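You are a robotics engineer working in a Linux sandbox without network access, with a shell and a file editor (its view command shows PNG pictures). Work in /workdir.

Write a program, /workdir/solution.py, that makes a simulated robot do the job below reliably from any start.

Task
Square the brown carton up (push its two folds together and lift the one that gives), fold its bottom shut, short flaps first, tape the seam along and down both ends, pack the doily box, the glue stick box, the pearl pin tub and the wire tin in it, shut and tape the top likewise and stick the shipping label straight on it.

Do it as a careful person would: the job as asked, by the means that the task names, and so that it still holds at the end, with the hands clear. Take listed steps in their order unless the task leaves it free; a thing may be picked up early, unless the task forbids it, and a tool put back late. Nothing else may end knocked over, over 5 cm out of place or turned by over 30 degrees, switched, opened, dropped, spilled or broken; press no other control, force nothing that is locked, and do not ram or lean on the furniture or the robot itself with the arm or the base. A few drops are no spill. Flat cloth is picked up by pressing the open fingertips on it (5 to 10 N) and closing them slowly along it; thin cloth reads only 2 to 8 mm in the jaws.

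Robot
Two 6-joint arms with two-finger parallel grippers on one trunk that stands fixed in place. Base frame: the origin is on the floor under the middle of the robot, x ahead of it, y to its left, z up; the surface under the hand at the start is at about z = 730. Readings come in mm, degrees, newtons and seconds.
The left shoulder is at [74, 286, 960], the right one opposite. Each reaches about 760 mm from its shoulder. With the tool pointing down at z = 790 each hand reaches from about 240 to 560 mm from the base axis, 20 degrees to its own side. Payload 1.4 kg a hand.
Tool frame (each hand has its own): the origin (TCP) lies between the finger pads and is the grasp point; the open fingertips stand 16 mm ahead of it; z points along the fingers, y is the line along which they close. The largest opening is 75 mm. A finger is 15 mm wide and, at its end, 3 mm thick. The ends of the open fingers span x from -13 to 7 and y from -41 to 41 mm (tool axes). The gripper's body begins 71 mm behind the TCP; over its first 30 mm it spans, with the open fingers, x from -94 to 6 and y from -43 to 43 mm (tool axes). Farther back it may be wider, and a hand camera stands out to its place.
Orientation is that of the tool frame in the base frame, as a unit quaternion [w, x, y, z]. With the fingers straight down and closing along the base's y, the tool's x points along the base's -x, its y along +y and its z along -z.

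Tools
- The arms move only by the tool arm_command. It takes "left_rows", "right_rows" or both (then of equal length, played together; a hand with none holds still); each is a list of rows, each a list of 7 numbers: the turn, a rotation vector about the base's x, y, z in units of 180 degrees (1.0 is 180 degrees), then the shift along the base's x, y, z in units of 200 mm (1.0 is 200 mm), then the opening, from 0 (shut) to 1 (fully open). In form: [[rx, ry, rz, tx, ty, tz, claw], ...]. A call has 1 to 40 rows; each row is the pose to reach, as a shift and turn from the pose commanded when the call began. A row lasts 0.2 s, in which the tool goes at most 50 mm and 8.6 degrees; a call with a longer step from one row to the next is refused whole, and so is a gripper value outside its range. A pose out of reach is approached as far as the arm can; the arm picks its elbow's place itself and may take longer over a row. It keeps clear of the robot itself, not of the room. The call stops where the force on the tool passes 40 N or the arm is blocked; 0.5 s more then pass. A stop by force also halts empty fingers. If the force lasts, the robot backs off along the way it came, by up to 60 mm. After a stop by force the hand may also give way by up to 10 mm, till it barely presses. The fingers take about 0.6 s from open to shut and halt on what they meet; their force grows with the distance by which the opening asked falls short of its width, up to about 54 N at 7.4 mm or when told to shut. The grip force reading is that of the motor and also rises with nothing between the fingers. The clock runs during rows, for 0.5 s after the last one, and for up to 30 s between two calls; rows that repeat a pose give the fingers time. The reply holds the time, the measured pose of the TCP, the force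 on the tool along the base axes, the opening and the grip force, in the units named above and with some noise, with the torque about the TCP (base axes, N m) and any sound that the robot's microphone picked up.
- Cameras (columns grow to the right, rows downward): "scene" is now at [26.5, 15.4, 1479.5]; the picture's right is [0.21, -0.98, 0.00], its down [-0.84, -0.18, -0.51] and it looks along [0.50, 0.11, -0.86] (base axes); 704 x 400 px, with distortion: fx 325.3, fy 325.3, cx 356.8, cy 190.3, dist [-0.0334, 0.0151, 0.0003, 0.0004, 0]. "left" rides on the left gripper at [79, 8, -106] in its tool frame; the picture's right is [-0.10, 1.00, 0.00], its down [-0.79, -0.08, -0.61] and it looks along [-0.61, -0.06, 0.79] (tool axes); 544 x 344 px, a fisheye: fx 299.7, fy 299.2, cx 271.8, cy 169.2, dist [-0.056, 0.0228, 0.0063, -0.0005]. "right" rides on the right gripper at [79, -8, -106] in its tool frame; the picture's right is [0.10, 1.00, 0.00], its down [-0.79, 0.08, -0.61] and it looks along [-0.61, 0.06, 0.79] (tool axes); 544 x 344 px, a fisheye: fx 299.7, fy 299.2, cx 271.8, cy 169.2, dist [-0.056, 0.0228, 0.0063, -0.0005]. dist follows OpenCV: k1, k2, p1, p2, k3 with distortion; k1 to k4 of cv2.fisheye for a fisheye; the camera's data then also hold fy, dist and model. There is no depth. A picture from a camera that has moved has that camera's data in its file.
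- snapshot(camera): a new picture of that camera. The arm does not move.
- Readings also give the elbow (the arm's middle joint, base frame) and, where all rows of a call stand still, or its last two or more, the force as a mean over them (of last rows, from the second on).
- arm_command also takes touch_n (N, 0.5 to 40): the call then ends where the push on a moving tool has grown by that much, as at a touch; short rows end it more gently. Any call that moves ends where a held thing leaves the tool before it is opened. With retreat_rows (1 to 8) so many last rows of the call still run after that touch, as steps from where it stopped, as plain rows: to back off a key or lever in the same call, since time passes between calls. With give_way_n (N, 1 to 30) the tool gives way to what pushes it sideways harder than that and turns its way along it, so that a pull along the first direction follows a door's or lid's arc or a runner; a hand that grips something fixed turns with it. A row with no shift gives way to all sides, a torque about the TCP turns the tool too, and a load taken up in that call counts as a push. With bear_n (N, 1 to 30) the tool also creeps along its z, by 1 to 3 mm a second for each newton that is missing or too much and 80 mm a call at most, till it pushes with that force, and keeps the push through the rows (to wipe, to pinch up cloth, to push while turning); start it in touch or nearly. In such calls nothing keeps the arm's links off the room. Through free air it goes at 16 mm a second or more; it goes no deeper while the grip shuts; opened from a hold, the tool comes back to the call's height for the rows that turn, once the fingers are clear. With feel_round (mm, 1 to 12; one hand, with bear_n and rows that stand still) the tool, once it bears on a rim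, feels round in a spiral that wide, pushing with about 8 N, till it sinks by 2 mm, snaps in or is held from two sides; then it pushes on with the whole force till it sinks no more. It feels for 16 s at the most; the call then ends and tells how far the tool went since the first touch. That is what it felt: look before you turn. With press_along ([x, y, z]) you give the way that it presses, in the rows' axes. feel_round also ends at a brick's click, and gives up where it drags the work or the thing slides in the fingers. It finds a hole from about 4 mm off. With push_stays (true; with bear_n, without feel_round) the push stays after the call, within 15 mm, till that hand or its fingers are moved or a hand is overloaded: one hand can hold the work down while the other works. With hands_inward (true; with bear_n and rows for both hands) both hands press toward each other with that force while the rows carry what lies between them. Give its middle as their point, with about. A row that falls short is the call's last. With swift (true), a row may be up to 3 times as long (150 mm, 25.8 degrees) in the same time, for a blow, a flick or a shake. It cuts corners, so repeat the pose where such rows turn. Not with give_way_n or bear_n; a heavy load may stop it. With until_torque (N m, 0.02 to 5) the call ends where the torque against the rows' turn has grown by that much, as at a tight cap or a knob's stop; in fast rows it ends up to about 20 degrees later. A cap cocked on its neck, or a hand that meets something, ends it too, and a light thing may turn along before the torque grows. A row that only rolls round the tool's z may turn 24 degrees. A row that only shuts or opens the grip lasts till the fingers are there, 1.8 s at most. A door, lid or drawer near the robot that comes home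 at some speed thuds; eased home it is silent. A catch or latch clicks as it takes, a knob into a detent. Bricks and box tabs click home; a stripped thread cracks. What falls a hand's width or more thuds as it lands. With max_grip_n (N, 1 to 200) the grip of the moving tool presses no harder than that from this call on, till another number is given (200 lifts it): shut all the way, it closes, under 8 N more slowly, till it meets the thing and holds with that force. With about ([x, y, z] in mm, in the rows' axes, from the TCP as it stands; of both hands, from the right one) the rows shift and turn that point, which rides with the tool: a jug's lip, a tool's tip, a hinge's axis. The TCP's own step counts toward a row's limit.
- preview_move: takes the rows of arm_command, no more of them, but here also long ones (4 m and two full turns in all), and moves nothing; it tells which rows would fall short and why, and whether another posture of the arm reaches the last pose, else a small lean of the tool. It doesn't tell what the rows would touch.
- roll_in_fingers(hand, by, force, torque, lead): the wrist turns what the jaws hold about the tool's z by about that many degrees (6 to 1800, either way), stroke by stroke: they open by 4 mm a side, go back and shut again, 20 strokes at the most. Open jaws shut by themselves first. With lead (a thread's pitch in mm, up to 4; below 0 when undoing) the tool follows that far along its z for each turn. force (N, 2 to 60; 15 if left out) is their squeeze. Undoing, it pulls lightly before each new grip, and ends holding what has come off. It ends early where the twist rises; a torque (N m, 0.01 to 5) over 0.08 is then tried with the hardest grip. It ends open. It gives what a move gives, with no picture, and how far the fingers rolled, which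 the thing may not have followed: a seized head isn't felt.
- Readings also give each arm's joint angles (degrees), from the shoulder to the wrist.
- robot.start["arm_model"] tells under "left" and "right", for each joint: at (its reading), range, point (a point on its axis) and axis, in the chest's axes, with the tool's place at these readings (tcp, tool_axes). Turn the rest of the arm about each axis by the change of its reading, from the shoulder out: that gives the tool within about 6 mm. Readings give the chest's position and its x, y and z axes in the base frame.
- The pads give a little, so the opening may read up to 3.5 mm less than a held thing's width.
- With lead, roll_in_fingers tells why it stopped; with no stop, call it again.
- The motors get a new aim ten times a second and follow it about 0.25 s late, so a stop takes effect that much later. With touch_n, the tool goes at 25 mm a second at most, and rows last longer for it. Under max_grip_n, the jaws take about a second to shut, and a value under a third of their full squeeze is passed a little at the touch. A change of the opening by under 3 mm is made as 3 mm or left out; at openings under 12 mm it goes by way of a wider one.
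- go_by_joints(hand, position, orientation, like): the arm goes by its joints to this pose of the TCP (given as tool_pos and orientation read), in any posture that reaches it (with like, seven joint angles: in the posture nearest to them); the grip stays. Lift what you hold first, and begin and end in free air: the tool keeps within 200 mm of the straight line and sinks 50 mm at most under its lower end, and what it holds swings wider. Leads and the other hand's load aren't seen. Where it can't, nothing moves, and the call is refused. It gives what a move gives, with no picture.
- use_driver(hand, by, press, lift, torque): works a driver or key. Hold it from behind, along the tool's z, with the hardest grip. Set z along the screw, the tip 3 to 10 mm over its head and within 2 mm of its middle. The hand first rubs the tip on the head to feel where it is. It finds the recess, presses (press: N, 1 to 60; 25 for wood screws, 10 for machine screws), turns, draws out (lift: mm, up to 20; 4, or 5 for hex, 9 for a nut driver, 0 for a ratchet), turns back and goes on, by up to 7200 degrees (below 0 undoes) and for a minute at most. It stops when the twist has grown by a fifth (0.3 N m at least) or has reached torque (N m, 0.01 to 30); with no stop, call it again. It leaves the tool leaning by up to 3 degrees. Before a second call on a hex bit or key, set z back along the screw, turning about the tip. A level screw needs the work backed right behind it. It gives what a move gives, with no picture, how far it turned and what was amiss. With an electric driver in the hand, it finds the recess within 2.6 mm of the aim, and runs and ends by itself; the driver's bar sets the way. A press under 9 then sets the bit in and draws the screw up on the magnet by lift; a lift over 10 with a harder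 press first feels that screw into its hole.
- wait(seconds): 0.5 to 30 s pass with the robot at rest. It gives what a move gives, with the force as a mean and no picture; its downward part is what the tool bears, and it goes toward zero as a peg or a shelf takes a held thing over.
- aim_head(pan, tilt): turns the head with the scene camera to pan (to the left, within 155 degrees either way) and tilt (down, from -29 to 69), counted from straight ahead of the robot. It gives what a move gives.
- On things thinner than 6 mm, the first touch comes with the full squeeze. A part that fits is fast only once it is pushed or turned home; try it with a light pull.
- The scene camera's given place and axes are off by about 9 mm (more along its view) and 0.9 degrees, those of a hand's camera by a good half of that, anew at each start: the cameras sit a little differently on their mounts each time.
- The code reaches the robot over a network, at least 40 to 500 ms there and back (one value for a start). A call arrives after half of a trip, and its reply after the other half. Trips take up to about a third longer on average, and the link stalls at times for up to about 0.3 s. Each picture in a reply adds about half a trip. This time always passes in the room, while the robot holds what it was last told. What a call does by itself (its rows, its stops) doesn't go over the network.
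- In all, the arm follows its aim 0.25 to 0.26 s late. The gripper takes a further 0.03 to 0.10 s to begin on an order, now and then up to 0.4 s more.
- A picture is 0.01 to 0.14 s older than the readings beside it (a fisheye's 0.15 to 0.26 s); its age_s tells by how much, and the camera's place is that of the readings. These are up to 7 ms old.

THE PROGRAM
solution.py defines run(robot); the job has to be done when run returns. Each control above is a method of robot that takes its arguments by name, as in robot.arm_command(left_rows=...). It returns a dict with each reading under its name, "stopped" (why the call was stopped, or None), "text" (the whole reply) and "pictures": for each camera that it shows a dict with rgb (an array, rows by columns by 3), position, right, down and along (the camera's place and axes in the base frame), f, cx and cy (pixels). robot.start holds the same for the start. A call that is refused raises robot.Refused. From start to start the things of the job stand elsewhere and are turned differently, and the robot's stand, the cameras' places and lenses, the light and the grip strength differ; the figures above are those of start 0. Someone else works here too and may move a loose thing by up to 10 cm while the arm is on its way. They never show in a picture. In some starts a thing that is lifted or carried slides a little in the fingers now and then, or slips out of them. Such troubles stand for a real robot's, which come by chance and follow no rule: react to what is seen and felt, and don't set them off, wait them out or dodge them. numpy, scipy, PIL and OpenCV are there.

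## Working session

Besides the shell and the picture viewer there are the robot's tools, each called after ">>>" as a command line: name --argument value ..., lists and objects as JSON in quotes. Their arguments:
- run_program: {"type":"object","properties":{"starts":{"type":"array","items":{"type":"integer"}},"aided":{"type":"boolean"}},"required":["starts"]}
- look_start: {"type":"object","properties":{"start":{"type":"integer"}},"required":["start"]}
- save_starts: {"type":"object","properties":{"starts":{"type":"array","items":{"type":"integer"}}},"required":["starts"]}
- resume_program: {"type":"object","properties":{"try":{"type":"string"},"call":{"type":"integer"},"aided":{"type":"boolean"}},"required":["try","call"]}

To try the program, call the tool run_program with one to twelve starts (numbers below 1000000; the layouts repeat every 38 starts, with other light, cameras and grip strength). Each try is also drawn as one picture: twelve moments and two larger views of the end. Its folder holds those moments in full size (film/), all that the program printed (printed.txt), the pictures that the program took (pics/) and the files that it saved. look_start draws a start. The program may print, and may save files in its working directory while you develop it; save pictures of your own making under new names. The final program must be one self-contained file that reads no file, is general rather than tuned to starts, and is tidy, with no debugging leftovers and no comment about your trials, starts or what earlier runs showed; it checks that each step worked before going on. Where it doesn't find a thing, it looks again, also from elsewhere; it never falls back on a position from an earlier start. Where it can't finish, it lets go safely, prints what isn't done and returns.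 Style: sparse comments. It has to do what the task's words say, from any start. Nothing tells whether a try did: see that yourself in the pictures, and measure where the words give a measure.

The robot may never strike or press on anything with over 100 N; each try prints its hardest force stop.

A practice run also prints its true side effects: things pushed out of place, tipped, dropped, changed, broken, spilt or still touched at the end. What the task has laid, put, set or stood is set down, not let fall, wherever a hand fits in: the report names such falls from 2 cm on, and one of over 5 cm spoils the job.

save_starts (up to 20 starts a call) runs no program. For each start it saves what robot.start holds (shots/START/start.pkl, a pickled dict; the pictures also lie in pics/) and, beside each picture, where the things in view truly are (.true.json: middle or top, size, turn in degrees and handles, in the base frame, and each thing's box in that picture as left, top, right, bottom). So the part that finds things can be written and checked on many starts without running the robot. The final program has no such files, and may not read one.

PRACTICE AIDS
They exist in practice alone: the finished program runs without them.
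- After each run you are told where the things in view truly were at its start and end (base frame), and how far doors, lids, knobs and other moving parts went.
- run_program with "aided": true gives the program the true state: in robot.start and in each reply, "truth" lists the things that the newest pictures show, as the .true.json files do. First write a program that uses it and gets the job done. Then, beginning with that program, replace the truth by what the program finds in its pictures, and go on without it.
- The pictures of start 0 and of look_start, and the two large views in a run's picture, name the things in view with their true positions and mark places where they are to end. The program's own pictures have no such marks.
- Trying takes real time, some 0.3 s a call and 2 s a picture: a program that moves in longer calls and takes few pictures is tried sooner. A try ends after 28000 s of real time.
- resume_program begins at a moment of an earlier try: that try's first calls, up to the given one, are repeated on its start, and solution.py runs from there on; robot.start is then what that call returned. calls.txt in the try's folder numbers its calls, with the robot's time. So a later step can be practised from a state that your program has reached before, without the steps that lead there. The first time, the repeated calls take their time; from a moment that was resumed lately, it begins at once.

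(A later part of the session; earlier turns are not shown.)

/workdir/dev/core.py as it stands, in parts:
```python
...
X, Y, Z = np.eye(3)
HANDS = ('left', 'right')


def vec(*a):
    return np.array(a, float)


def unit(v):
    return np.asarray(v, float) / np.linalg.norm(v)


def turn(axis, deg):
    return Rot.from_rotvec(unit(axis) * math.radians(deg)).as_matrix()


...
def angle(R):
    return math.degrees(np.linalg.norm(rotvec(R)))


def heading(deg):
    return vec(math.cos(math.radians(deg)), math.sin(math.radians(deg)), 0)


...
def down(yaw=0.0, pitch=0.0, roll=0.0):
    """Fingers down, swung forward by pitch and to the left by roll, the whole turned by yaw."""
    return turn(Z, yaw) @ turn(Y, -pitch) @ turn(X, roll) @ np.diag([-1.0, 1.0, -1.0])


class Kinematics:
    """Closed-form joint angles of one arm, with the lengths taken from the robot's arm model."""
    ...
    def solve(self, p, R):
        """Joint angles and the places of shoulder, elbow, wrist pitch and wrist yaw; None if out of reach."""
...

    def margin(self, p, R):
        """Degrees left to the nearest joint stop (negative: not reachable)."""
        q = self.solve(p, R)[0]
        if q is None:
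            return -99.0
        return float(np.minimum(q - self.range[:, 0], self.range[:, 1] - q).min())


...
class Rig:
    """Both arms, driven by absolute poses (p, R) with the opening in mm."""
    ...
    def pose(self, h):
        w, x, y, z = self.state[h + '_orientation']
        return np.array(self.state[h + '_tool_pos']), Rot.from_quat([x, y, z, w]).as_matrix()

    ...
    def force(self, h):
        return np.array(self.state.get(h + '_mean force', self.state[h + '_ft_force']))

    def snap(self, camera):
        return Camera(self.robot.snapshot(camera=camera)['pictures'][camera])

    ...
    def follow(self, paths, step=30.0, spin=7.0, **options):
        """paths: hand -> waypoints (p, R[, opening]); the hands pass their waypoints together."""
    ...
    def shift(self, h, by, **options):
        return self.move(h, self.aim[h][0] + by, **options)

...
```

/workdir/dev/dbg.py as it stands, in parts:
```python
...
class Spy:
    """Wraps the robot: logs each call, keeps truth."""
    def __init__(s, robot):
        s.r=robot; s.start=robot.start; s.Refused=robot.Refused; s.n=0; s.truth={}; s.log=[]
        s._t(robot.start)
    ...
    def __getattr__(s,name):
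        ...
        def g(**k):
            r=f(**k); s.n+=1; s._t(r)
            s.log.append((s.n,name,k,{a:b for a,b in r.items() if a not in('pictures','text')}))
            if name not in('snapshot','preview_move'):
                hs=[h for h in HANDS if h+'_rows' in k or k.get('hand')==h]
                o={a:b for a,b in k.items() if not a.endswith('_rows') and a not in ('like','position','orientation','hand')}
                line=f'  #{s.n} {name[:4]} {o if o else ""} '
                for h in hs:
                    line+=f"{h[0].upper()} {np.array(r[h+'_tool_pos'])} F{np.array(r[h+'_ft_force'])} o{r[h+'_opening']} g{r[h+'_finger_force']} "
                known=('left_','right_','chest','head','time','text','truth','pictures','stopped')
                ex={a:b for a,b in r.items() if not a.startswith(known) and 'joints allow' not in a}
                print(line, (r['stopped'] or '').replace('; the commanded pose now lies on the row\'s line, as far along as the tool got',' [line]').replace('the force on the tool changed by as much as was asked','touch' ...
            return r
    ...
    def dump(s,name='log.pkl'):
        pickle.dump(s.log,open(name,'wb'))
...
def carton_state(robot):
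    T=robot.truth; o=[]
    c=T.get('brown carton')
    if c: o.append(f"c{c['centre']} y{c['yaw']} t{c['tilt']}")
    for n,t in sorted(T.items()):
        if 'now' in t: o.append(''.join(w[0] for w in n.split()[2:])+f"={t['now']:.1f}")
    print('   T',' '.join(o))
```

```bash
cd /workdir/dev; python3 -c "
from dbg import *
L=pickle.load(open('../runs/008_start2/log.pkl','rb'))
for n,name,k,r in L:
    if name=='arm_command': print(n,np.array(r['left_joint angles']),r['left_ft_force'],r['left_moment'],np.array(r['right_joint angles']),r['right_ft_force'],r['right_moment'])
s=pickle.load(open('../shots/2/start.pkl','rb'))
K={h:Kinematics(s['arm_model'][h],np.array(s['chest position'])) for h in HANDS}
print(K['left'].solve(vec(380.7,116.1-58,744.2),down(2,0,-20))[0],K['right'].solve(vec(395.5,-262+63,746.9+18),down(2,0,20))[0])
"; cd ..; dev/montage.py last 021 022 023 -s 1.5 -c 2
```

```text
1 [ 19.1  38.5   0.  106.6  27.5  71.7  22.3] [-1.4, 0.6, 1.3] [0.06, 0.03, 0.04] [ -2.6  39.7   0.  103.1  38.7  70.2  -4.9] [-0.8, 1.3, 1.4] [-0.02, 0.02, 0.02]
2 [ 19.   42.7   0.  107.   22.8  71.2  22.3] [1.0, 0.4, 1.9] [0.0, 0.06, 0.02] [ -2.7  39.7   0.  103.   38.8  70.2  -4.9] [-0.4, 0.3, 0.0] [0.0, 0.01, -0.03]
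3 [ 19.   42.7   0.  107.   22.8  71.1  22.3] [-1.0, 0.4, 0.4] [0.0, 0.0, 0.02] [ -2.8  43.7   0.  103.7  34.5  69.7  -4.9] [1.6, -0.9, 1.7] [0.01, 0.06, -0.01]
4 [ 20.3  42.8   0.  106.6  23.   71.3  23.4] [-1.0, 2.1, 0.8] [-0.02, 0.01, 0.01] [ -2.8  43.7   0.  103.7  34.5  69.7  -4.9] [2.0, -0.7, 0.9] [-0.01, 0.0, -0.02]
5 [ 20.3  42.8   0.  106.6  23.   71.3  23.4] [-1.0, 0.8, 0.3] [0.01, -0.01, 0.0] [ -0.6  43.2   0.  104.3  33.6  70.5  -2.8] [-0.1, -0.1, 0.6] [0.0, -0.01, 0.03]
7 [ 20.9  43.2   0.  105.6  23.8  72.5  23.8] [-2.0, 3.3, 1.0] [0.01, -0.02, -0.06] [  0.2  43.    0.  104.3  33.4  71.4  -2.4] [-1.3, -2.7, -0.3] [0.02, 0.03, 0.03]
8 [ 21.5  43.4   0.  104.8  25.   73.8  24.2] [-1.2, 6.8, 6.5] [0.0, -0.06, 0.0] [  1.   42.5   0.  104.6  33.1  72.7  -1.9] [1.8, -4.3, -0.6] [0.0, 0.0, 0.07]
9 [ 22.1  43.7   0.  103.9  26.3  75.   24.5] [-0.9, 10.6, 10.3] [0.01, -0.04, -0.02] [  1.9  42.    0.  104.9  33.1  74.3  -1.3] [1.2, -7.6, -1.9] [0.01, -0.02, 0.01]
10 [ 22.6  43.9   0.  103.2  27.2  75.9  24.8] [0.1, 13.8, 15.6] [0.0, -0.04, -0.02] [  2.6  41.7   0.  104.8  33.1  75.6  -0.8] [0.9, -8.4, -1.0] [0.0, -0.03, 0.01]
11 [ 23.3  44.    0.  102.6  28.1  77.4  25.2] [2.3, 15.8, 18.4] [0.02, 0.0, -0.02] [  3.5  41.4   0.  104.8  33.1  77.2  -0.1] [1.5, -9.9, -1.7] [-0.04, 0.03, -0.03]
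12 [ 23.9  44.2   0.  101.9  29.   78.6  25.5] [0.7, 19.3, 23.2] [0.03, -0.07, -0.02] [  4.2  41.    0.  104.7  33.5  78.6   0.7] [0.5, -13.5, 0.4] [0.04, 0.0, -0.13]
13 [ 24.7  44.5   0.  101.   30.3  80.2  26. ] [2.0, 19.7, 24.8] [0.04, -0.06, -0.01] [  4.9  40.9   0.  104.5  33.7  79.9   1.3] [-0.6, -15.5, -0.1] [0.02, 0.0, -0.15]
14 [ 25.3  44.8   0.  100.   31.5  81.5  26.4] [1.8, 22.6, 26.1] [0.05, -0.13, -0.01] [  5.6  40.7   0.  104.5  33.7  81.3   1.8] [2.7, -17.0, -1.0] [0.05, 0.02, -0.18]
[ 26.8  45.6 101.   23.4  72.6  30.4] [  6.9  40.5 104.3  33.4  70.1   5.2]Traceback (most recent call last):
  File "/workdir/dev/montage.py", line 19, in <module>
    H=max(i.shape[0] for i in ims); W=max(i.shape[1] for i in ims)
ValueError: max() iterable argument is empty
```

View /workdir/tmp/a.png

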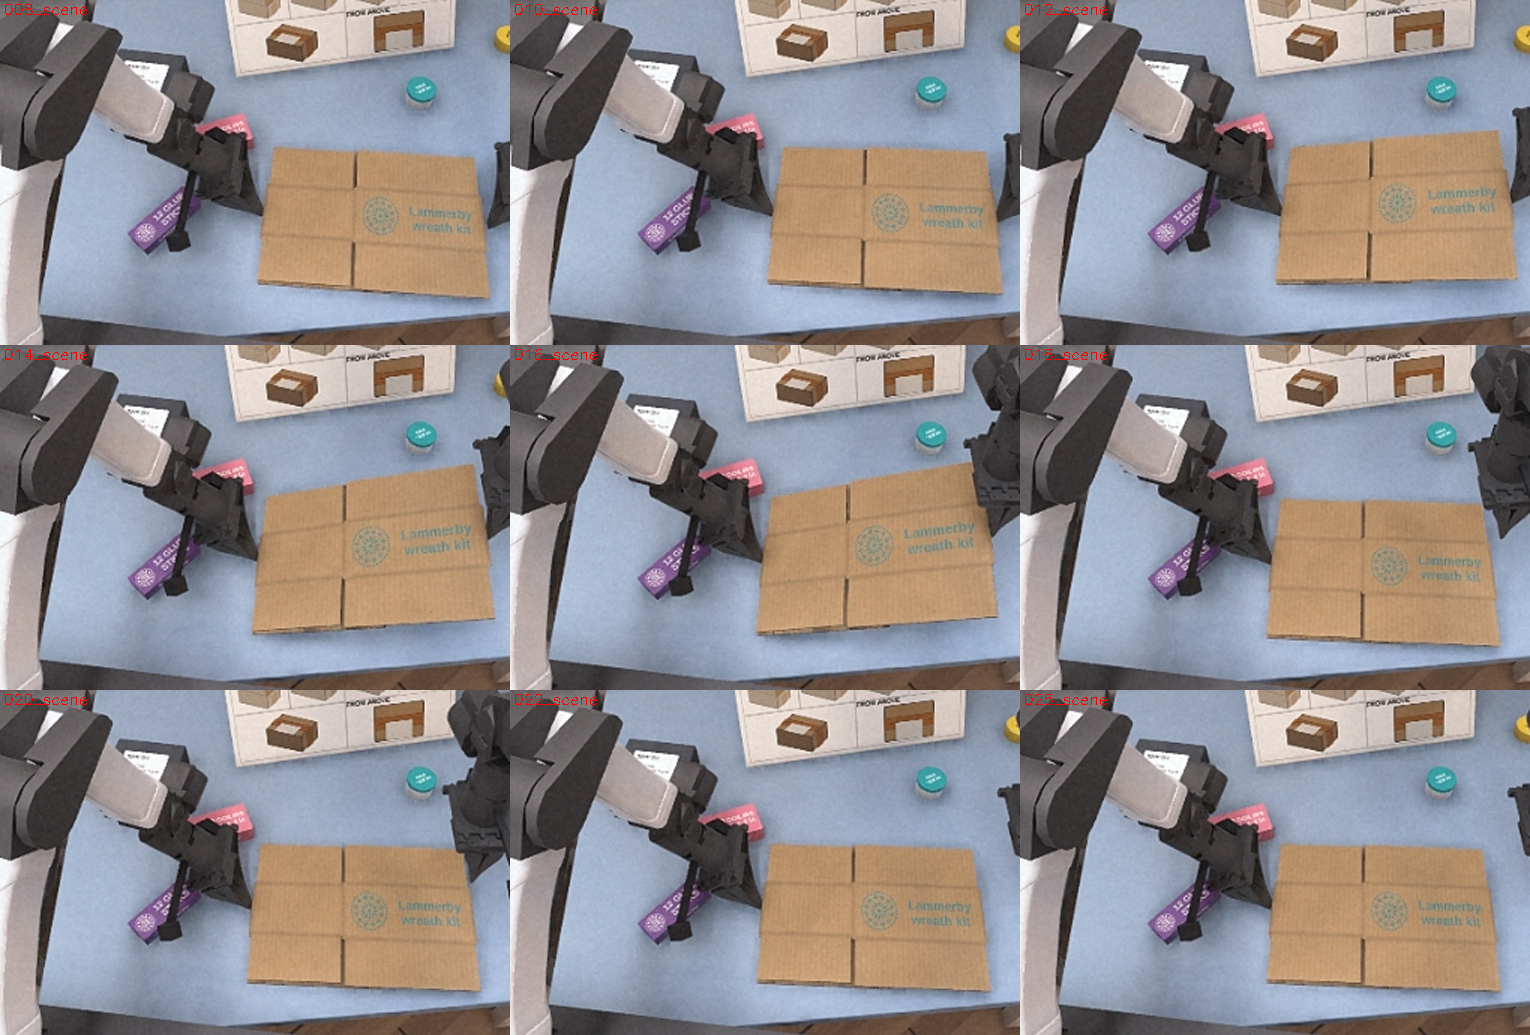

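```bash
cd /workdir/dev; python3 - <<'EOF'
s=open('core.py').read()
s=s.replace('''    def margin(self, p, R):''','''    def forward(self, q):
        """Tool pose at these joint angles, with each joint's axis and a point on it."""
        q = q - self.zero
        e = heading(self.sign * q[0])
        n = np.cross(Z, e)
        s = self.base + self.lead * e
        elbow = s + self.upper * turn(n, q[1]) @ e
        j4 = elbow + self.fore * turn(n, q[1] + q[2]) @ e
        d = turn(n, q[1] + q[2] + q[3]) @ e
        w = j4 + self.link * d
        a5 = np.cross(d, n)
        z = turn(a5, -self.sign * q[4]) @ d
        x = turn(z, self.sign * q[5]) @ a5
        R = np.column_stack([x, np.cross(z, x), z])
        axes = np.array([self.sign * Z, n, n, n, -self.sign * a5, self.sign * z])
        return w - R @ self.wrist, R, axes, np.array([self.base, s, elbow, j4, w, w])

    def levers(self, q, at):
        """Motion of a point on the tool for each joint's turn (mm per radian)."""
        _, _, axes, points = self.forward(q)
        return np.cross(axes, at - points)

    def pressing(self, p, R, force, at=None):
        """The pose to command so that the soft joints push with this force while the tool is at (p, R)."""
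        q = self.solve(p, R)[0]
        if q is None:
            return p, R
        torque = self.levers(q, p if at is None else at) @ force / 1000
        return self.forward(q + np.degrees(torque / STIFFNESS))[:2]

    def margin(self, p, R):''')
s=s.replace("HANDS = ('left', 'right')\n","HANDS = ('left', 'right')\nSTIFFNESS = np.array([80.0, 80, 80, 10, 10, 10])  # N m per radian\n")
open('core.py','w').write(s)
EOF
python3 -c "
from dbg import *
np.set_printoptions(precision=2)
def Rq(q): return Rot.from_quat([q[1],q[2],q[3],q[0]]).as_matrix()
s=pickle.load(open('../shots/2/start.pkl','rb'))
K={h:Kinematics(s['arm_model'][h],np.array(s['chest position'])) for h in HANDS}
for h in HANDS:
    p,R=vec(400,100,800),down(20,30,-15); q=K[h].solve(p,R)[0]; p2,R2,_,_=K[h].forward(q); print(p2-p,angle(R2@R.T))
L=pickle.load(open('../runs/008_start2/log.pkl','rb'))
u=heading(-88); c=vec(386,0,730)
aim={'left':(c-u*118)*[1,1,0]+Z*743.2,'right':(c+u*261)*[1,1,0]+Z*746.9}; RR={'left':down(2,0,-20),'right':down(2,0,20)}
for n,name,k,r in L[3:]:
    if name!='arm_command': continue
    for h in HANDS:
        if h+'_rows' in k:
            aim[h]=aim[h]+np.array(k[h+'_rows'][-1][3:6])*200
            q=np.delete(r[h+'_joint angles'],2); qc=K[h].solve(aim[h],RR[h])[0]
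            p,R,ax,pt=K[h].forward(q)
            tq=-(K[h].levers(q,p)@r[h+'_ft_force']/1000+ax@r[h+'_moment'])
            if n>9: print(n,h,'defl',qc-q,'tq',tq,'K',tq/np.radians(qc-q))
"
```

```text
[-0. -0.  0.] 5.508482227639402e-14
[-0. -0. -0.] 4.031970033088006e-14
10 left defl [ 0.75  0.5   0.19 -3.85 -3.91  1.95] tq [ 4.4   4.36  0.52 -1.44 -1.08  0.44] K [335.04 502.05 157.48  21.49  15.84  12.78]
10 right defl [ 0.86 -0.36  0.38 -0.15 -5.59  2.35] tq [ 2.87 -0.18  0.1   0.19 -1.4   0.39] K [190.47  28.82  14.93 -74.29  14.36   9.45]
11 left defl [ 0.83  0.76  0.07 -4.64 -5.28  2.36] tq [ 5.46  5.54  1.38 -1.31 -1.44  0.5 ] K [ 377.58  415.48 1205.02   16.23   15.56   12.17]
11 right defl [ 0.87 -0.39  0.4  -0.17 -7.18  2.61] tq [ 3.45 -0.39  0.08  0.25 -1.72  0.41] K [228.44  57.68  12.19 -83.5   13.72   8.96]
12 left defl [ 1.    0.94  0.01 -5.41 -6.36  2.85] tq [ 6.26  6.64  1.01 -2.1  -1.69  0.64] K [ 360.37  402.68 4546.13   22.2    15.2    12.93]
12 right defl [ 1.07 -0.3   0.49 -0.58 -8.56  2.77] tq [ 4.71  0.03 -0.14 -0.13 -2.15  0.45] K [252.61  -5.7  -16.2   12.91  14.37   9.33]
13 left defl [ 0.95  1.04  0.13 -6.56 -7.84  3.14] tq [ 6.64  7.36  1.56 -2.03 -1.88  0.67] K [399.7  405.14 688.8   17.76  13.71  12.22]
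13 right defl [ 1.27 -0.49  0.64 -0.76 -9.84  3.13] tq [ 5.34 -0.43 -0.79 -0.45 -2.5   0.52] K [241.45  49.64 -70.91  33.91  14.56   9.54]
14 left defl [ 1.1   1.15  0.32 -7.59 -9.01  3.51] tq [ 7.53  7.55  1.2  -2.44 -2.36  0.83] K [393.13 376.2  216.69  18.43  14.99  13.49]
14 right defl [  1.47  -0.57   0.56  -0.74 -11.22   3.58] tq [ 6.08 -0.13  0.25  0.27 -2.8   0.57] K [237.64  12.62  25.72 -21.05  14.3    9.13]
```

```bash
cd /workdir; sed -i 's/^STIFFNESS = .*/STIFFNESS = np.array([300.0, 380, 300, 18, 14.5, 11])  # N m per radian/' dev/core.py
python3 - <<'EOF'
s=open('/workdir/dev/dbg.py').read()
s=s.replace("s.n=0; s.truth={}","s.quiet=False; s.n=0; s.truth={}").replace("if name not in('snapshot','preview_move'):","if name not in('snapshot','preview_move') and (not s.quiet or r['stopped']):")
open('/workdir/dev/dbg.py','w').write(s)
EOF
cat > solution.py <<'EOF'
import sys; sys.path.insert(0,'/workdir/dev')
from dbg import *
def run(robot):
    robot=Spy(robot); g=Rig(robot); robot.quiet=True
    c=vec(386,0,730); u=heading(-88); v=np.cross(Z,u)
    RL=down(2,0,-45); RR=down(2,0,45)
    pl=c-u*(100+25)+Z*30; pr=c+u*(239+28)+Z*30
    g.follow({'left':[(pl+Z*100,RL,0),(pl,RL,0)],'right':[(pr+Z*100,RR,0),(pr,RR,0)]})
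    g.shift('left',-Z*60,touch_n=6,step=4)
    g.shift('right',-Z*60,touch_n=6,step=4)
    zl=g.pose('left')[0][2]; zr=g.pose('right')[0][2]
    print(zl,zr)
    g.snap('scene'); carton_state(robot)
    pl=(c-u*(100+14))*[1,1,0]+Z*zl; pr=(c+u*(239+17))*[1,1,0]+Z*zr
    for hl,hr in ((1,2),(1,4),(1,6),(3,4),(3,6),(3,8)):
        a=pl+Z*hl; b=pr+Z*hr
        g.follow({'left':[(a-u*8,RL),(a,RL)],'right':[(b+u*8,RR),(b,RR)]},step=4)
        for F in (10,20,30):
            why=g.follow({'left':[g.kin['left'].pressing(a,RL,u*F)],'right':[g.kin['right'].pressing(b,RR,-u*F)]},step=6)
            print(hl,hr,F,g.pose('left')[0],g.force('left'),g.pose('right')[0],g.force('right'),robot.truth['brown carton right wall']['now'],robot.truth['brown carton']['centre'])
            if why: break
        if robot.truth['brown carton right wall']['now']>4: break
        if (hl,hr)==(1,4): g.snap('left'); g.snap('right'); g.snap('scene')
        g.follow({'left':[(a,RL),(a-u*8,RL)],'right':[(b,RR),(b+u*8,RR)]},step=6)
    g.snap('scene')
    robot.dump()
EOF
```

```text
(no output)
```

>>> run_program --starts '[2]' --aided true

```text
start 2: the program ran to its end; ended at 62 s after 38 calls; force stops 0; side effects: none; picture: runs/009_start2/film.png
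truly, at the start (base frame, mm): brown carton middle [386.0, 0.0, 732.0], turned -88.0 degrees; doily box middle [496.0, 194.0, 746.0], turned -64.0 degrees; brown carton inside top [347.0, -1.0, 803.0], turned -88.0 degrees; glue stick box middle [346.0, 247.0, 741.0], turned -36.0 degrees; pearl pin tub middle [630.0, -142.0, 747.0], turned 127.0 degrees; wire tin middle [788.0, -315.0, 743.0], turned 159.0 degrees; shipping label middle [539.0, 330.0, 805.0], turned -91.0 degrees; doily ruffle middle [202.0, 558.0, 769.0], turned -16.0 degrees; doily ruffle middle [285.0, 574.0, 769.0], turned 31.0 degrees; doily ruffle middle [186.0, 643.0, 769.0], turned -157.0 degrees; doily ruffle middle [268.0, 659.0, 769.0], turned -110.0 degrees; ribbon bow middle [390.0, 595.0, 762.0], turned 101.0 degrees; teal tape gun middle [497.0, -400.0, 759.0], turned 16.0 degrees; pick board middle [277.0, 617.0, 743.0], turned -79.0 degrees; doily ruffle middle [351.0, 675.0, 769.0], turned -63.0 degrees; brown carton right bottom flap middle [315.0, -173.0, 734.0], turned to -0.0 degrees (shut 90.0, open 0.0)
truly, at the end (base frame, mm): brown carton middle [387.0, 0.0, 732.0], turned -88.0 degrees; doily box middle [496.0, 194.0, 746.0], turned -64.0 degrees; brown carton inside top [348.0, -2.0, 803.0], turned -88.0 degrees; glue stick box middle [346.0, 247.0, 741.0], turned -36.0 degrees; pearl pin tub middle [630.0, -142.0, 747.0], turned 127.0 degrees; wire tin middle [788.0, -315.0, 743.0], turned 159.0 degrees; shipping label middle [539.0, 330.0, 805.0], turned -91.0 degrees; brown carton left wall middle [386.0, 30.0, 738.0], turned to 2.0 degrees (shut 90.0, open 0.0); brown carton right wall middle [394.0, -170.0, 734.0], turned to 2.0 degrees (shut 90.0, open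 0.0); brown carton left bottom flap middle [309.0, 27.0, 738.0], turned to 0.0 degrees (shut 90.0, open 0.0); brown carton right bottom flap middle [316.0, -173.0, 734.0], turned to -0.0 degrees (shut 90.0, open 0.0); brown carton left top flap middle [463.0, 33.0, 738.0], turned to 0.0 degrees (shut 90.0, open 0.0); brown carton back wall middle [393.0, -140.0, 741.0], turned to 178.0 degrees (shut 90.0, open 0.0); brown carton front bottom flap middle [306.0, -4.0, 732.0], turned to 0.0 degrees (shut 90.0, open 0.0); brown carton back bottom flap middle [311.0, -143.0, 741.0], turned to 0.0 degrees (shut 90.0, open 0.0); brown carton back top flap middle [474.0, -137.0, 741.0], turned to 0.0 degrees (shut 90.0, open 0.0)
truly, parts that move: brown carton right bottom flap turns from 90 (shut) to 0 (open) degrees: -0 at the start, -0 to -0 on the way, -0 at the end; brown carton left wall turns from 90 (shut) to 0 (open) degrees: 2 at the start, 2 to 2 on the way, 2 at the end; brown carton right wall turns from 90 (shut) to 0 (open) degrees: 2 at the start, 2 to 2 on the way, 2 at the end; brown carton left bottom flap turns from 90 (shut) to 0 (open) degrees: 0 at the start, 0 to 0 on the way, 0 at the end; brown carton right top flap turns from 90 (shut) to 0 (open) degrees: -0 at the start, -0 to -0 on the way, -0 at the end; brown carton left top flap turns from 90 (shut) to 0 (open) degrees: 0 at the start, 0 to 0 on the way, 0 at the end; brown carton back wall turns from 90 (shut) to 0 (open) degrees: 178 at the start, 178 to 178 on the way, 178 at the end; brown carton front bottom flap turns from 90 (shut) to 0 (open) degrees: 0 at the start, 0 to 0 on the way, 0 at the end
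  #2 arm_ {'touch_n': 6} L [379.8 123.7 738.6] F[0.9 1.9 3.7] o0.0 g41.1  stopped in row 8 (left hand): touch [line] 
  #3 arm_ {'touch_n': 6} R [ 394.  -267.   745.3] F[ 1.5  0.6 -0.8] o0.0 g42.4  stopped in row 8 (right hand): touch [line] 
738.7 745.3
   T c[386.0, 0.0, 732.0] y-88.0 t0 bbf=0.0 btf=0.0 bw=178.0 fbf=0.0 lbf=0.0 ltf=0.0 lw=2.0 rbf=-0.0 rtf=-0.0 rw=2.0
1 2 10 [379.4 103.9 747.9] [ 2.4  0.2 -1. ] [ 395.2 -248.7  757.6] [ 0.4 -1.1 -1.6] 2.0 [386.0, 1.0, 732.0]
1 2 20 [379.1  90.  760.9] [-1.   0.8  0.4] [ 391.8 -228.8  774.7] [ 0.5 -0.2 -0.4] 2.0 [386.0, 2.0, 732.0]
1 2 30 [380.6  80.3 773.2] [ 1.4 -0.2  0.5] [ 389.3 -214.5  788. ] [ 1.4 -1.2 -1.3] 2.0 [386.0, 2.0, 732.0]
1 4 10 [380.9 100.6 750.1] [ 1.4  0.3 -0.2] [ 393.6 -242.5  764.1] [-1.   0.1  1.4] 2.0 [388.0, -4.0, 732.0]
1 4 20 [380.3  88.2 760.8] [ 1.4 -0.1 -0.5] [ 393.1 -229.2  776.5] [ 0.4  0.1 -0.5] 2.0 [388.0, -4.0, 732.0]
1 4 30 [379.5  77.5 774. ] [-1.1  0.   0.2] [ 390.9 -215.7  788.7] [ 0.7 -0.3 -1.4] 2.0 [388.0, -4.0, 732.0]
1 6 10 [380.4 101.4 750.8] [ 1.4  0.1 -1.4] [ 392.9 -243.8  765.9] [ 1.1 -0.1 -0.7] 2.0 [388.0, -4.0, 732.0]
1 6 20 [380.6  89.1 760.9] [-3.   0.8  1.4] [ 390.9 -228.1  779.3] [-1.6 -0.1  0. ] 2.0 [388.0, -4.0, 732.0]
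1 6 30 [378.4  79.  771.2] [ 0.4  0.3 -2.2] [ 389.8 -215.7  791.7] [-0.7  0.4  1.3] 2.0 [388.0, -4.0, 732.0]
3 4 10 [381.1 101.4 751.8] [-0.4  0.1 -0.5] [ 392.2 -243.4  763.1] [ 1.2 -0.6 -2. ] 2.0 [387.0, -1.0, 732.0]
3 4 20 [379.2  89.4 762.7] [ 0.6  0.5 -1.5] [ 391.7 -228.2  776.1] [ 0.2 -0.4  0.4] 2.0 [387.0, -1.0, 732.0]
3 4 30 [377.7  79.3 775.2] [ 0.8  0.2 -0.2] [ 392.4 -214.9  789.1] [-1.5  0.4  0.8] 2.0 [387.0, -1.0, 732.0]
3 6 10 [379.2 101.2 751.5] [ 2.8 -0.6 -2.2] [ 394.4 -241.8  765.9] [-1.8  1.1  1.2] 2.0 [387.0, -1.0, 732.0]
3 6 20 [379.3  89.3 763.1] [-1.1  0.2  1.7] [ 391.9 -227.1  778.4] [-0.2 -0.2  0.1] 2.0 [387.0, -1.0, 732.0]
3 6 30 [379.2  78.2 775. ] [ 2.4  0.2 -0.6] [ 391.4 -215.4  792.6] [-0.5 -0.1  0.2] 2.0 [387.0, -1.0, 732.0]
3 8 10 [380.9 101.1 751.5] [-1.4  0.7  1.6] [ 393.9 -243.   768.6] [-1.  -0.7  0.5] 2.0 [387.0, 0.0, 732.0]
3 8 20 [380.9  89.9 762.7] [-3.5 -1.2  0.9] [ 392.  -229.8  780.8] [0.1 0.3 0.3] 2.0 [387.0, 0.0, 732.0]
3 8 30 [378.9  80.9 774.5] [ 1.   0.6 -0.7] [ 390.1 -215.9  792.9] [ 1.1  0.  -0.2] 2.0 [387.0, 0.0, 732.0]
```

```bash
cd /workdir; ls runs/009_start2/pics runs/008_start2/pics | tr '\n' ' '; python3 -c "
import cv2,numpy as np,glob
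def crop(f,x,y,w=130,h=130,s=4):
    im=cv2.imread(f)[y:y+h,x:x+w].astype(float)/255
    return cv2.resize((im**0.7*255).astype(np.uint8),None,fx=s,fy=s,interpolation=cv2.INTER_CUBIC)
g=lambda p: sorted(glob.glob(p))[-1]
cv2.imwrite('tmp/a.png',np.hstack([crop(g('runs/008_start2/pics/*left.png'),195,50),crop(g('runs/008_start2/pics/*right.png'),225,40),crop('runs/006_start2/pics/007_left.png',170,40)]))
"
```

```text
runs/008_start2/pics: 000_left.json 000_left.png 000_right.json 000_right.png 000_scene.json 000_scene.png 008_scene.json 008_scene.png 018_scene.json 018_scene.png 019_left.json 019_left.png 020_right.json 020_right.png  runs/009_start2/pics: 000_left.json 000_left.png 000_right.json 000_right.png 000_scene.json 000_scene.png 005_scene.json 005_scene.png 017_left.json 017_left.png 018_right.json 018_right.png 019_scene.json 019_scene.png 047_scene.json 047_scene.png 
```

View /workdir/tmp/a.png

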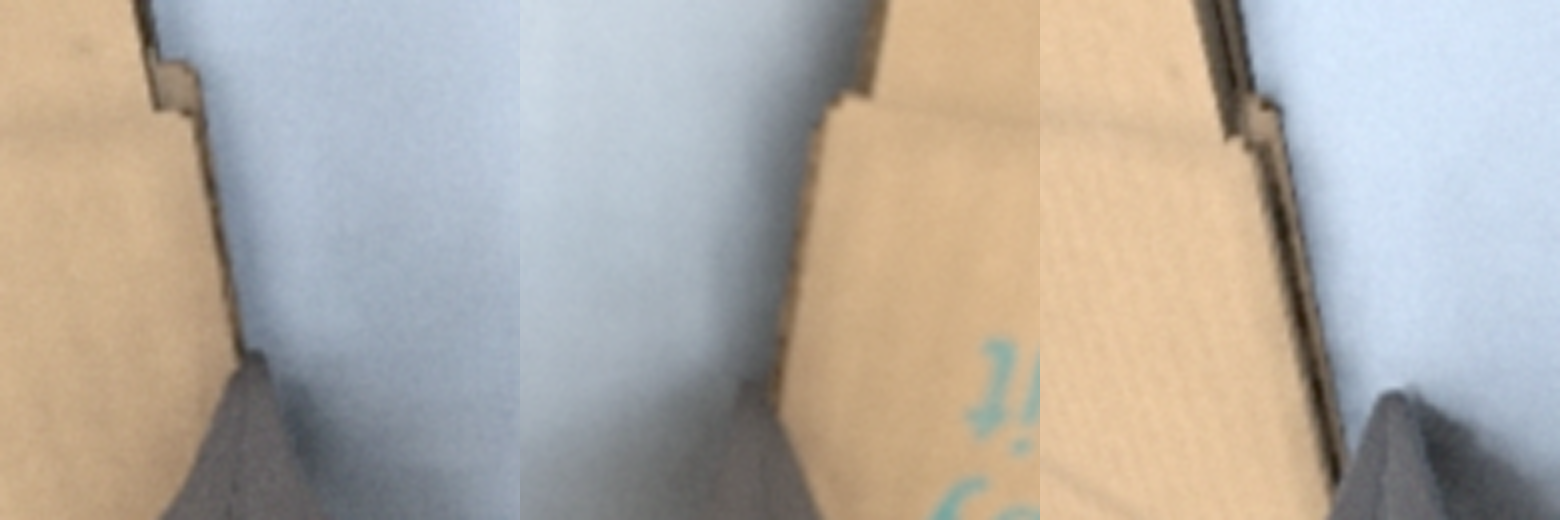

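```bash
cd /workdir; cat > solution.py <<'EOF'
import sys; sys.path.insert(0,'/workdir/dev')
from dbg import *
def run(robot):
    robot=Spy(robot); g=Rig(robot); robot.quiet=True
    c=vec(386,0,730); u=heading(-88); v=np.cross(Z,u)
    RL=down(2,0,-12); RR=down(2,0,22)
    pl=c-u*(100+18)+Z*30; pr=c+u*(239+22)+Z*30
    g.follow({'left':[(pl+Z*100,RL,0),(pl,RL,0)],'right':[(pr+Z*100,RR,0),(pr,RR,0)]})
    g.shift('left',-Z*60,touch_n=6,step=4)
    g.shift('right',-Z*60,touch_n=6,step=4)
    a=g.aim['left'][0]+Z*0.5; b=g.aim['right'][0]+Z*1
    g.snap('scene'); carton_state(robot)
    g.follow({'left':[(a,RL),(a+u*22,RL)],'right':[(b,RR),(b-u*26,RR)]},step=4)
    def rep(t): print(t,g.pose('left')[0],g.force('left'),g.pose('right')[0],g.force('right'),robot.truth['brown carton right wall']['now'],robot.truth['brown carton']['centre'],round(angle(g.pose('left')[1]@RL.T),1),round(angle(g.pose('right')[1]@RR.T),1))
    rep('contact')
    def flat(p,q): return q+u*np.dot(p-q,u)
    for F,lift in ((6,0),(10,0),(10,15),(15,30),(20,30),(25,30),(30,30),(34,30),(34,60)):
        a=flat(g.pose('left')[0],a); b=flat(g.pose('right')[0],b)
        d=unit(u*339+Z*lift)
        why=g.follow({'left':[g.kin['left'].pressing(a,RL,d*F)],'right':[g.kin['right'].pressing(b+Z*lift,RR,-d*F)]},step=6)
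        rep((F,lift))
        if why or robot.truth['brown carton right wall']['now']>10: break
    g.snap('left'); g.snap('right'); g.snap('scene')
    robot.dump()
EOF
```

```text
(no output)
```

>>> run_program --starts '[2]' --aided true

```text
start 2: the program ran to its end; ended at 23 s after 17 calls; force stops 0; side effects: kit carton right is still touched; kit carton left is still touched; picture: runs/010_start2/film.png
truly, at the start (base frame, mm): brown carton middle [386.0, 0.0, 732.0], turned -88.0 degrees; doily box middle [496.0, 194.0, 746.0], turned -64.0 degrees; brown carton inside top [347.0, -1.0, 803.0], turned -88.0 degrees; glue stick box middle [346.0, 247.0, 741.0], turned -36.0 degrees; pearl pin tub middle [630.0, -142.0, 747.0], turned 127.0 degrees; wire tin middle [788.0, -315.0, 743.0], turned 159.0 degrees; shipping label middle [539.0, 330.0, 805.0], turned -91.0 degrees; doily ruffle middle [202.0, 558.0, 769.0], turned -16.0 degrees; doily ruffle middle [285.0, 574.0, 769.0], turned 31.0 degrees; doily ruffle middle [186.0, 643.0, 769.0], turned -157.0 degrees; doily ruffle middle [268.0, 659.0, 769.0], turned -110.0 degrees; ribbon bow middle [390.0, 595.0, 762.0], turned 101.0 degrees; teal tape gun middle [497.0, -400.0, 759.0], turned 16.0 degrees; pick board middle [277.0, 617.0, 743.0], turned -79.0 degrees; doily ruffle middle [351.0, 675.0, 769.0], turned -63.0 degrees; brown carton right bottom flap middle [315.0, -173.0, 734.0], turned to -0.0 degrees (shut 90.0, open 0.0)
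truly, at the end (base frame, mm): brown carton middle [380.0, -13.0, 749.0], turned -85.0 degrees; doily box middle [496.0, 194.0, 746.0], turned -64.0 degrees; brown carton inside top [339.0, -5.0, 820.0], turned -85.0 degrees; glue stick box middle [346.0, 247.0, 741.0], turned -36.0 degrees; pearl pin tub middle [630.0, -142.0, 747.0], turned 127.0 degrees; wire tin middle [788.0, -315.0, 743.0], turned 159.0 degrees; shipping label middle [539.0, 330.0, 805.0], turned -91.0 degrees; brown carton left wall middle [377.0, 18.0, 751.0], turned to 2.0 degrees (shut 90.0, open 0.0); brown carton right wall middle [395.0, -180.0, 778.0], turned to 2.0 degrees (shut 90.0, open 0.0); brown carton left top flap middle [455.0, 25.0, 752.0], turned to 0.0 degrees (shut 90.0, open 0.0); brown carton left bottom flap middle [300.0, 11.0, 750.0], turned to -0.1 degrees (shut 90.0, open 0.0); brown carton back wall middle [392.0, -149.0, 780.0], turned to 178.0 degrees (shut 90.0, open 0.0); brown carton right bottom flap middle [318.0, -187.0, 777.0], turned to -0.0 degrees (shut 90.0, open 0.0); brown carton front top flap middle [461.0, -5.0, 750.0], turned to 0.0 degrees (shut 90.0, open 0.0); brown carton front bottom flap middle [299.0, -20.0, 748.0], turned to 0.5 degrees (shut 90.0, open 0.0); brown carton back bottom flap middle [311.0, -157.0, 779.0], turned to 0.0 degrees (shut 90.0, open 0.0)
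truly, parts that move: brown carton right bottom flap turns from 90 (shut) to 0 (open) degrees: -0 at the start, -0 to -0 on the way, -0 at the end; brown carton left wall turns from 90 (shut) to 0 (open) degrees: 2 at the start, 2 to 2 on the way, 2 at the end; brown carton right wall turns from 90 (shut) to 0 (open) degrees: 2 at the start, 2 to 2 on the way, 2 at the end; brown carton left bottom flap turns from 90 (shut) to 0 (open) degrees: 0 at the start, -0.1 to 0 on the way, -0.1 at the end; brown carton left top flap turns from 90 (shut) to 0 (open) degrees: 0 at the start, 0 to 0 on the way, 0 at the end; brown carton right top flap turns from 90 (shut) to 0 (open) degrees: -0 at the start, -0 to -0 on the way, -0 at the end; brown carton back wall turns from 90 (shut) to 0 (open) degrees: 178 at the start, 178 to 178 on the way, 178 at the end; brown carton front bottom flap turns from 90 (shut) to 0 (open) degrees: 0 at the start, 0 to 0.5 on the way, 0.5 at the end
  #2 arm_ {'touch_n': 6} L [381.5 116.7 744.8] F[ 0.8 -0.5  1.9] o0.0 g41.1  stopped in row 6 (left hand): touch [line] 
  #3 arm_ {'touch_n': 6} R [ 396.1 -262.5  746.9] F[ 0.7 -0.7  1.8] o0.0 g42.8  stopped in row 7 (right hand): touch [line] 
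   T c[386.0, 0.0, 732.0] y-88.0 t0 bw=178.0 fbf=0.0 ftf=0.0 lbf=0.0 ltf=0.0 lw=2.0 rbf=-0.0 rtf=-0.0 rw=2.0
contact [381.3 100.8 744.8] [-1.6  4.5  2.6] [ 396.  -250.9  746.3] [ 0.2 -8.5  7.7] 2.0 [386.0, -9.0, 732.0] 1.1 3.6
(6, 0) [381.3 100.  745. ] [2.7 5.8 0.8] [ 395.7 -252.5  747.7] [-1.2 -3.5  0.7] 2.0 [386.0, -9.0, 732.0] 0.4 0.6
(10, 0) [380.6  98.4 745.8] [ 1.8  7.6 -1. ] [ 395.8 -252.   747.5] [-1.1 -7.   1.4] 2.0 [385.0, -9.0, 732.0] 0.6 0.5
(10, 15) [381.3  98.1 745.9] [-2.   9.7  0.3] [ 394.7 -252.4  760.4] [ 2.5 -8.9 -1. ] 2.0 [385.0, -10.0, 736.0] 0.7 0.2
(15, 30) [380.4  96.1 746.1] [ 2.3 10.7 -0.8] [ 395.7 -250.9  774.4] [  1.7 -11.6  -0.7] 2.0 [385.0, -10.0, 740.0] 0.7 0.3
(20, 30) [376.2  94.7 746.9] [-0.7 16.9 -1.5] [ 395.5 -249.3  775.8] [  0.1 -16.5   0.9] 2.0 [382.0, -10.0, 740.0] 1.7 0.4
(25, 30) [374.8  93.3 748.4] [-3.2 22.7 -2.2] [ 395.2 -247.8  776.6] [  0.8 -22.3   0.5] 2.0 [381.0, -10.0, 741.0] 2.2 0.6
(30, 30) [374.1  91.4 749. ] [ 2.2 23.8 -3.3] [ 397.5 -247.   776.4] [  2.7 -26.4   1. ] 2.0 [381.0, -11.0, 741.0] 2.6 0.9
(34, 30) [369.9  90.3 750. ] [ 0.7 27.9 -3.3] [ 399.4 -245.7  775.5] [  0.7 -29.5   2.2] 2.0 [379.0, -11.0, 741.0] 3.4 1.3
(34, 60) [372.7  87.8 749.9] [-1.7 27.2 -2.8] [ 397.9 -245.8  803.3] [  2.5 -25.9   3.5] 2.0 [380.0, -13.0, 749.0] 2.9 1.1
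```

```bash
cd /workdir; cat > solution.py <<'EOF'
import sys; sys.path.insert(0,'/workdir/dev')
from dbg import *
def run(robot):
    robot=Spy(robot); g=Rig(robot); robot.quiet=True
    c=vec(386,0,730); u=heading(-88); v=np.cross(Z,u)
    RL=down(2,0,-40); RR=down(2,0,45)
    pl=c-u*(100+25)+Z*30; pr=c+u*(239+30)+Z*30
    g.follow({'left':[(pl+Z*100,RL,0),(pl,RL,0)],'right':[(pr+Z*100,RR,0),(pr,RR,0)]})
    g.shift('left',-Z*60,touch_n=6,step=4)
    g.shift('right',-Z*60,touch_n=6,step=4)
    a0=g.pose('left')[0]; b0=g.pose('right')[0]
    g.snap('scene'); carton_state(robot)
    W=lambda: robot.truth['brown carton right wall']['now']
    def rep(t): print(t,g.pose('left')[0],g.force('left'),g.pose('right')[0],g.force('right'),W(),robot.truth['brown carton']['centre'])
    def flat(p,q): return q+u*np.dot(p-q,u)
    for hl,hr in ((0,2),(0,4),(0,6),(2,4),(2,6)):
        a=a0+Z*hl; b=b0+Z*hr
        g.follow({'left':[(a,RL),(a+u*16,RL)],'right':[(b,RR),(b-u*20,RR)]},step=4)
        rep(('contact',hl,hr))
        for F in (4,8,14,20,28):
            a=flat(g.pose('left')[0],a); b=flat(g.pose('right')[0],b)
            why=g.follow({'left':[g.kin['left'].pressing(a,RL,u*F)],'right':[g.kin['right'].pressing(b,RR,-u*F)]},step=6)
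            if F in (8,28) or W()>2: rep(F)
            if why or W()>8: break
        if W()>8: break
        g.follow({'left':[(a,RL),(a0+Z*hl,RL)],'right':[(b,RR),(b0+Z*hr,RR)]},step=6)
    g.snap('left'); g.snap('right'); g.snap('scene')
    robot.dump()
EOF
```

```text
(no output)
```

>>> run_program --starts '[2]' --aided true

```text
start 2: the program ran to its end; ended at 75 s after 42 calls; force stops 0; side effects: kit carton left is still touched; picture: runs/011_start2/film.png
truly, at the start (base frame, mm): brown carton middle [386.0, 0.0, 732.0], turned -88.0 degrees; doily box middle [496.0, 194.0, 746.0], turned -64.0 degrees; brown carton inside top [347.0, -1.0, 803.0], turned -88.0 degrees; glue stick box middle [346.0, 247.0, 741.0], turned -36.0 degrees; pearl pin tub middle [630.0, -142.0, 747.0], turned 127.0 degrees; wire tin middle [788.0, -315.0, 743.0], turned 159.0 degrees; shipping label middle [539.0, 330.0, 805.0], turned -91.0 degrees; doily ruffle middle [202.0, 558.0, 769.0], turned -16.0 degrees; doily ruffle middle [285.0, 574.0, 769.0], turned 31.0 degrees; doily ruffle middle [186.0, 643.0, 769.0], turned -157.0 degrees; doily ruffle middle [268.0, 659.0, 769.0], turned -110.0 degrees; ribbon bow middle [390.0, 595.0, 762.0], turned 101.0 degrees; teal tape gun middle [497.0, -400.0, 759.0], turned 16.0 degrees; pick board middle [277.0, 617.0, 743.0], turned -79.0 degrees; doily ruffle middle [351.0, 675.0, 769.0], turned -63.0 degrees; brown carton right bottom flap middle [315.0, -173.0, 734.0], turned to -0.0 degrees (shut 90.0, open 0.0)
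truly, at the end (base frame, mm): brown carton middle [379.0, 77.0, 732.0], turned -94.0 degrees; doily box middle [498.0, 224.0, 746.0], turned -61.0 degrees; brown carton inside top [340.0, 80.0, 803.0], turned -94.0 degrees; glue stick box middle [346.0, 247.0, 741.0], turned -36.0 degrees; pearl pin tub middle [630.0, -142.0, 747.0], turned 127.0 degrees; wire tin middle [788.0, -315.0, 743.0], turned 159.0 degrees; shipping label middle [539.0, 330.0, 805.0], turned -91.0 degrees; brown carton left wall middle [381.0, 107.0, 738.0], turned to 2.0 degrees (shut 90.0, open 0.0); brown carton left bottom flap middle [304.0, 113.0, 738.0], turned to 0.0 degrees (shut 90.0, open 0.0); brown carton left top flap middle [459.0, 101.0, 738.0], turned to 0.0 degrees (shut 90.0, open 0.0); brown carton front bottom flap middle [298.0, 83.0, 732.0], turned to 0.1 degrees (shut 90.0, open 0.0); brown carton front top flap middle [460.0, 71.0, 732.0], turned to 0.1 degrees (shut 90.0, open 0.0); teal tape gun middle [497.0, -400.0, 759.0], turned 16.0 degrees; brown carton right top flap middle [443.0, -98.0, 734.0], turned to -0.0 degrees (shut 90.0, open 0.0); brown carton back wall middle [368.0, -62.0, 741.0], turned to 178.0 degrees (shut 90.0, open 0.0); brown carton right wall middle [366.0, -92.0, 734.0], turned to 2.0 degrees (shut 90.0, open 0.0)
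truly, parts that move: brown carton right bottom flap turns from 90 (shut) to 0 (open) degrees: -0 at the start, -0 to -0 on the way, -0 at the end; brown carton left wall turns from 90 (shut) to 0 (open) degrees: 2 at the start, 2 to 2 on the way, 2 at the end; brown carton right wall turns from 90 (shut) to 0 (open) degrees: 2 at the start, 2 to 2 on the way, 2 at the end; brown carton left bottom flap turns from 90 (shut) to 0 (open) degrees: 0 at the start, 0 to 0 on the way, 0 at the end; brown carton left top flap turns from 90 (shut) to 0 (open) degrees: 0 at the start, 0 to 0 on the way, 0 at the end; brown carton right top flap turns from 90 (shut) to 0 (open) degrees: -0 at the start, -0 to -0 on the way, -0 at the end; brown carton back wall turns from 90 (shut) to 0 (open) degrees: 178 at the start, 178 to 178 on the way, 178 at the end; brown carton front bottom flap turns from 90 (shut) to 0 (open) degrees: 0 at the start, 0 to 0.1 on the way, 0.1 at the end
  #2 arm_ {'touch_n': 6} L [379.3 123.1 739.7] F[0.1 0.1 0.6] o0.0 g41.1  stopped in row 8 (left hand): touch [line] 
  #3 arm_ {'touch_n': 6} R [ 395.2 -269.   745.2] F[-0.4  1.3 -0.6] o0.0 g42.4  stopped in row 8 (right hand): touch [line] 
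   T c[386.0, 0.0, 732.0] y-88.0 t0 btf=0.0 bw=178.0 fbf=0.0 ftf=0.0 lbf=0.0 ltf=0.0 lw=2.0 rbf=-0.0 rtf=-0.0 rw=2.0
('contact', 0, 2) [377.3 108.2 740. ] [-1.5  4.9  4.6] [ 396.2 -254.   749.3] [ 1.7 -3.3 -0.8] 2.0 [387.0, -2.0, 732.0]
8 [376.1 102.9 740.7] [-2.9  6.6  1.9] [ 397.  -257.8  750.6] [ 0.6 -5.8 -0.1] 2.0 [386.0, -7.0, 732.0]
28 [373.1  95.2 742.4] [ 0.2 29.8  3.2] [ 399.5 -256.3  750.3] [  1.  -26.3   4.1] 2.0 [385.0, -11.0, 732.0]
('contact', 0, 4) [376.8 108.7 738.9] [-2.5  4.1  4.1] [ 396.6 -253.7  750.3] [ 1.6 -2.9 -0.9] 2.0 [385.0, -2.0, 732.0]
8 [376.7 105.  741. ] [1.1 9.  1.8] [ 397.6 -255.5  752.2] [-0.9 -6.2  0.9] 2.0 [385.0, -5.0, 732.0]
28 [373.   95.6 742.3] [-1.2 28.7  2.6] [ 398.8 -256.2  752.6] [  2.1 -25.1   1.6] 2.0 [384.0, -10.0, 732.0]
('contact', 0, 6) [376.1 107.8 738.8] [-0.4  4.4  4.4] [ 395.8 -253.5  755.2] [ 1.4 -4.  -0.7] 2.0 [382.0, -4.0, 733.0]
8 [379.   93.2 746.5] [-0.2  0.6  0.2] [ 391.8 -239.1  762. ] [ 0.5  0.  -0.9] 2.0 [383.0, -19.0, 732.0]
28 [382.7   5.3 773.2] [0.6 0.7 0.2] [ 387.2 -159.   786.7] [ 2.2 -0.1 -0.9] 2.0 [383.0, -19.0, 732.0]
('contact', 2, 4) [377.1 104.5 745.3] [-0.9  1.6  4.6] [ 394.3 -250.3  752. ] [ 1.4 -1.4 -0.2] 2.0 [382.0, 3.0, 732.0]
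8 [378.8  86.5 749.1] [-0.9 -0.3 -0.2] [ 394.3 -236.9  761.8] [ 1.1  0.4 -1. ] 2.0 [382.0, 8.0, 732.0]
28 [384.2  -2.5 777. ] [-0.6  1.2  0.3] [ 387.6 -157.4  785.6] [ 2.7 -1.1 -2. ] 2.0 [382.0, 8.0, 732.0]
('contact', 2, 6) [376.7 105.2 746.1] [-1.1  2.7  3.6] [ 395.2 -250.7  753.1] [ 1.4 -0.5 -1.7] 2.0 [381.0, 26.0, 732.0]
8 [379.5  87.7 750.1] [ 0.5 -0.2 -2.2] [ 394.1 -234.7  764.1] [-0.4  0.2  0.7] 2.0 [382.0, 22.0, 732.0]
28 [383.4   0.9 776.2] [ 0.3  0.7 -0.2] [ 387.  -154.1  786.3] [ 1.4 -0.7 -1.3] 2.0 [382.0, 22.0, 732.0]
```

```bash
cd /workdir; python3 - <<'EOF'
s=open('solution.py').read()
s=s.replace("((0,2),(0,4),(0,6),(2,4),(2,6))","((0,4),(0,2),(0,0))")
s=s.replace("for F in (4,8,14,20,28):","for F,lift in ((4,0),(8,0),(12,0),(12,15),(20,20),(28,20),(34,20),(12,15),(8,0)):")
s=s.replace("pressing(a,RL,u*F)","pressing(a,RL,u*F-Z*2)").replace("pressing(b,RR,-u*F)","pressing(b+Z*lift,RR,-u*F)")
s=s.replace("if F in (8,28) or W()>2: rep(F)","if F>=20 or W()>2: rep(F)")
open('solution.py','w').write(s)
EOF
```

```text
(no output)
```

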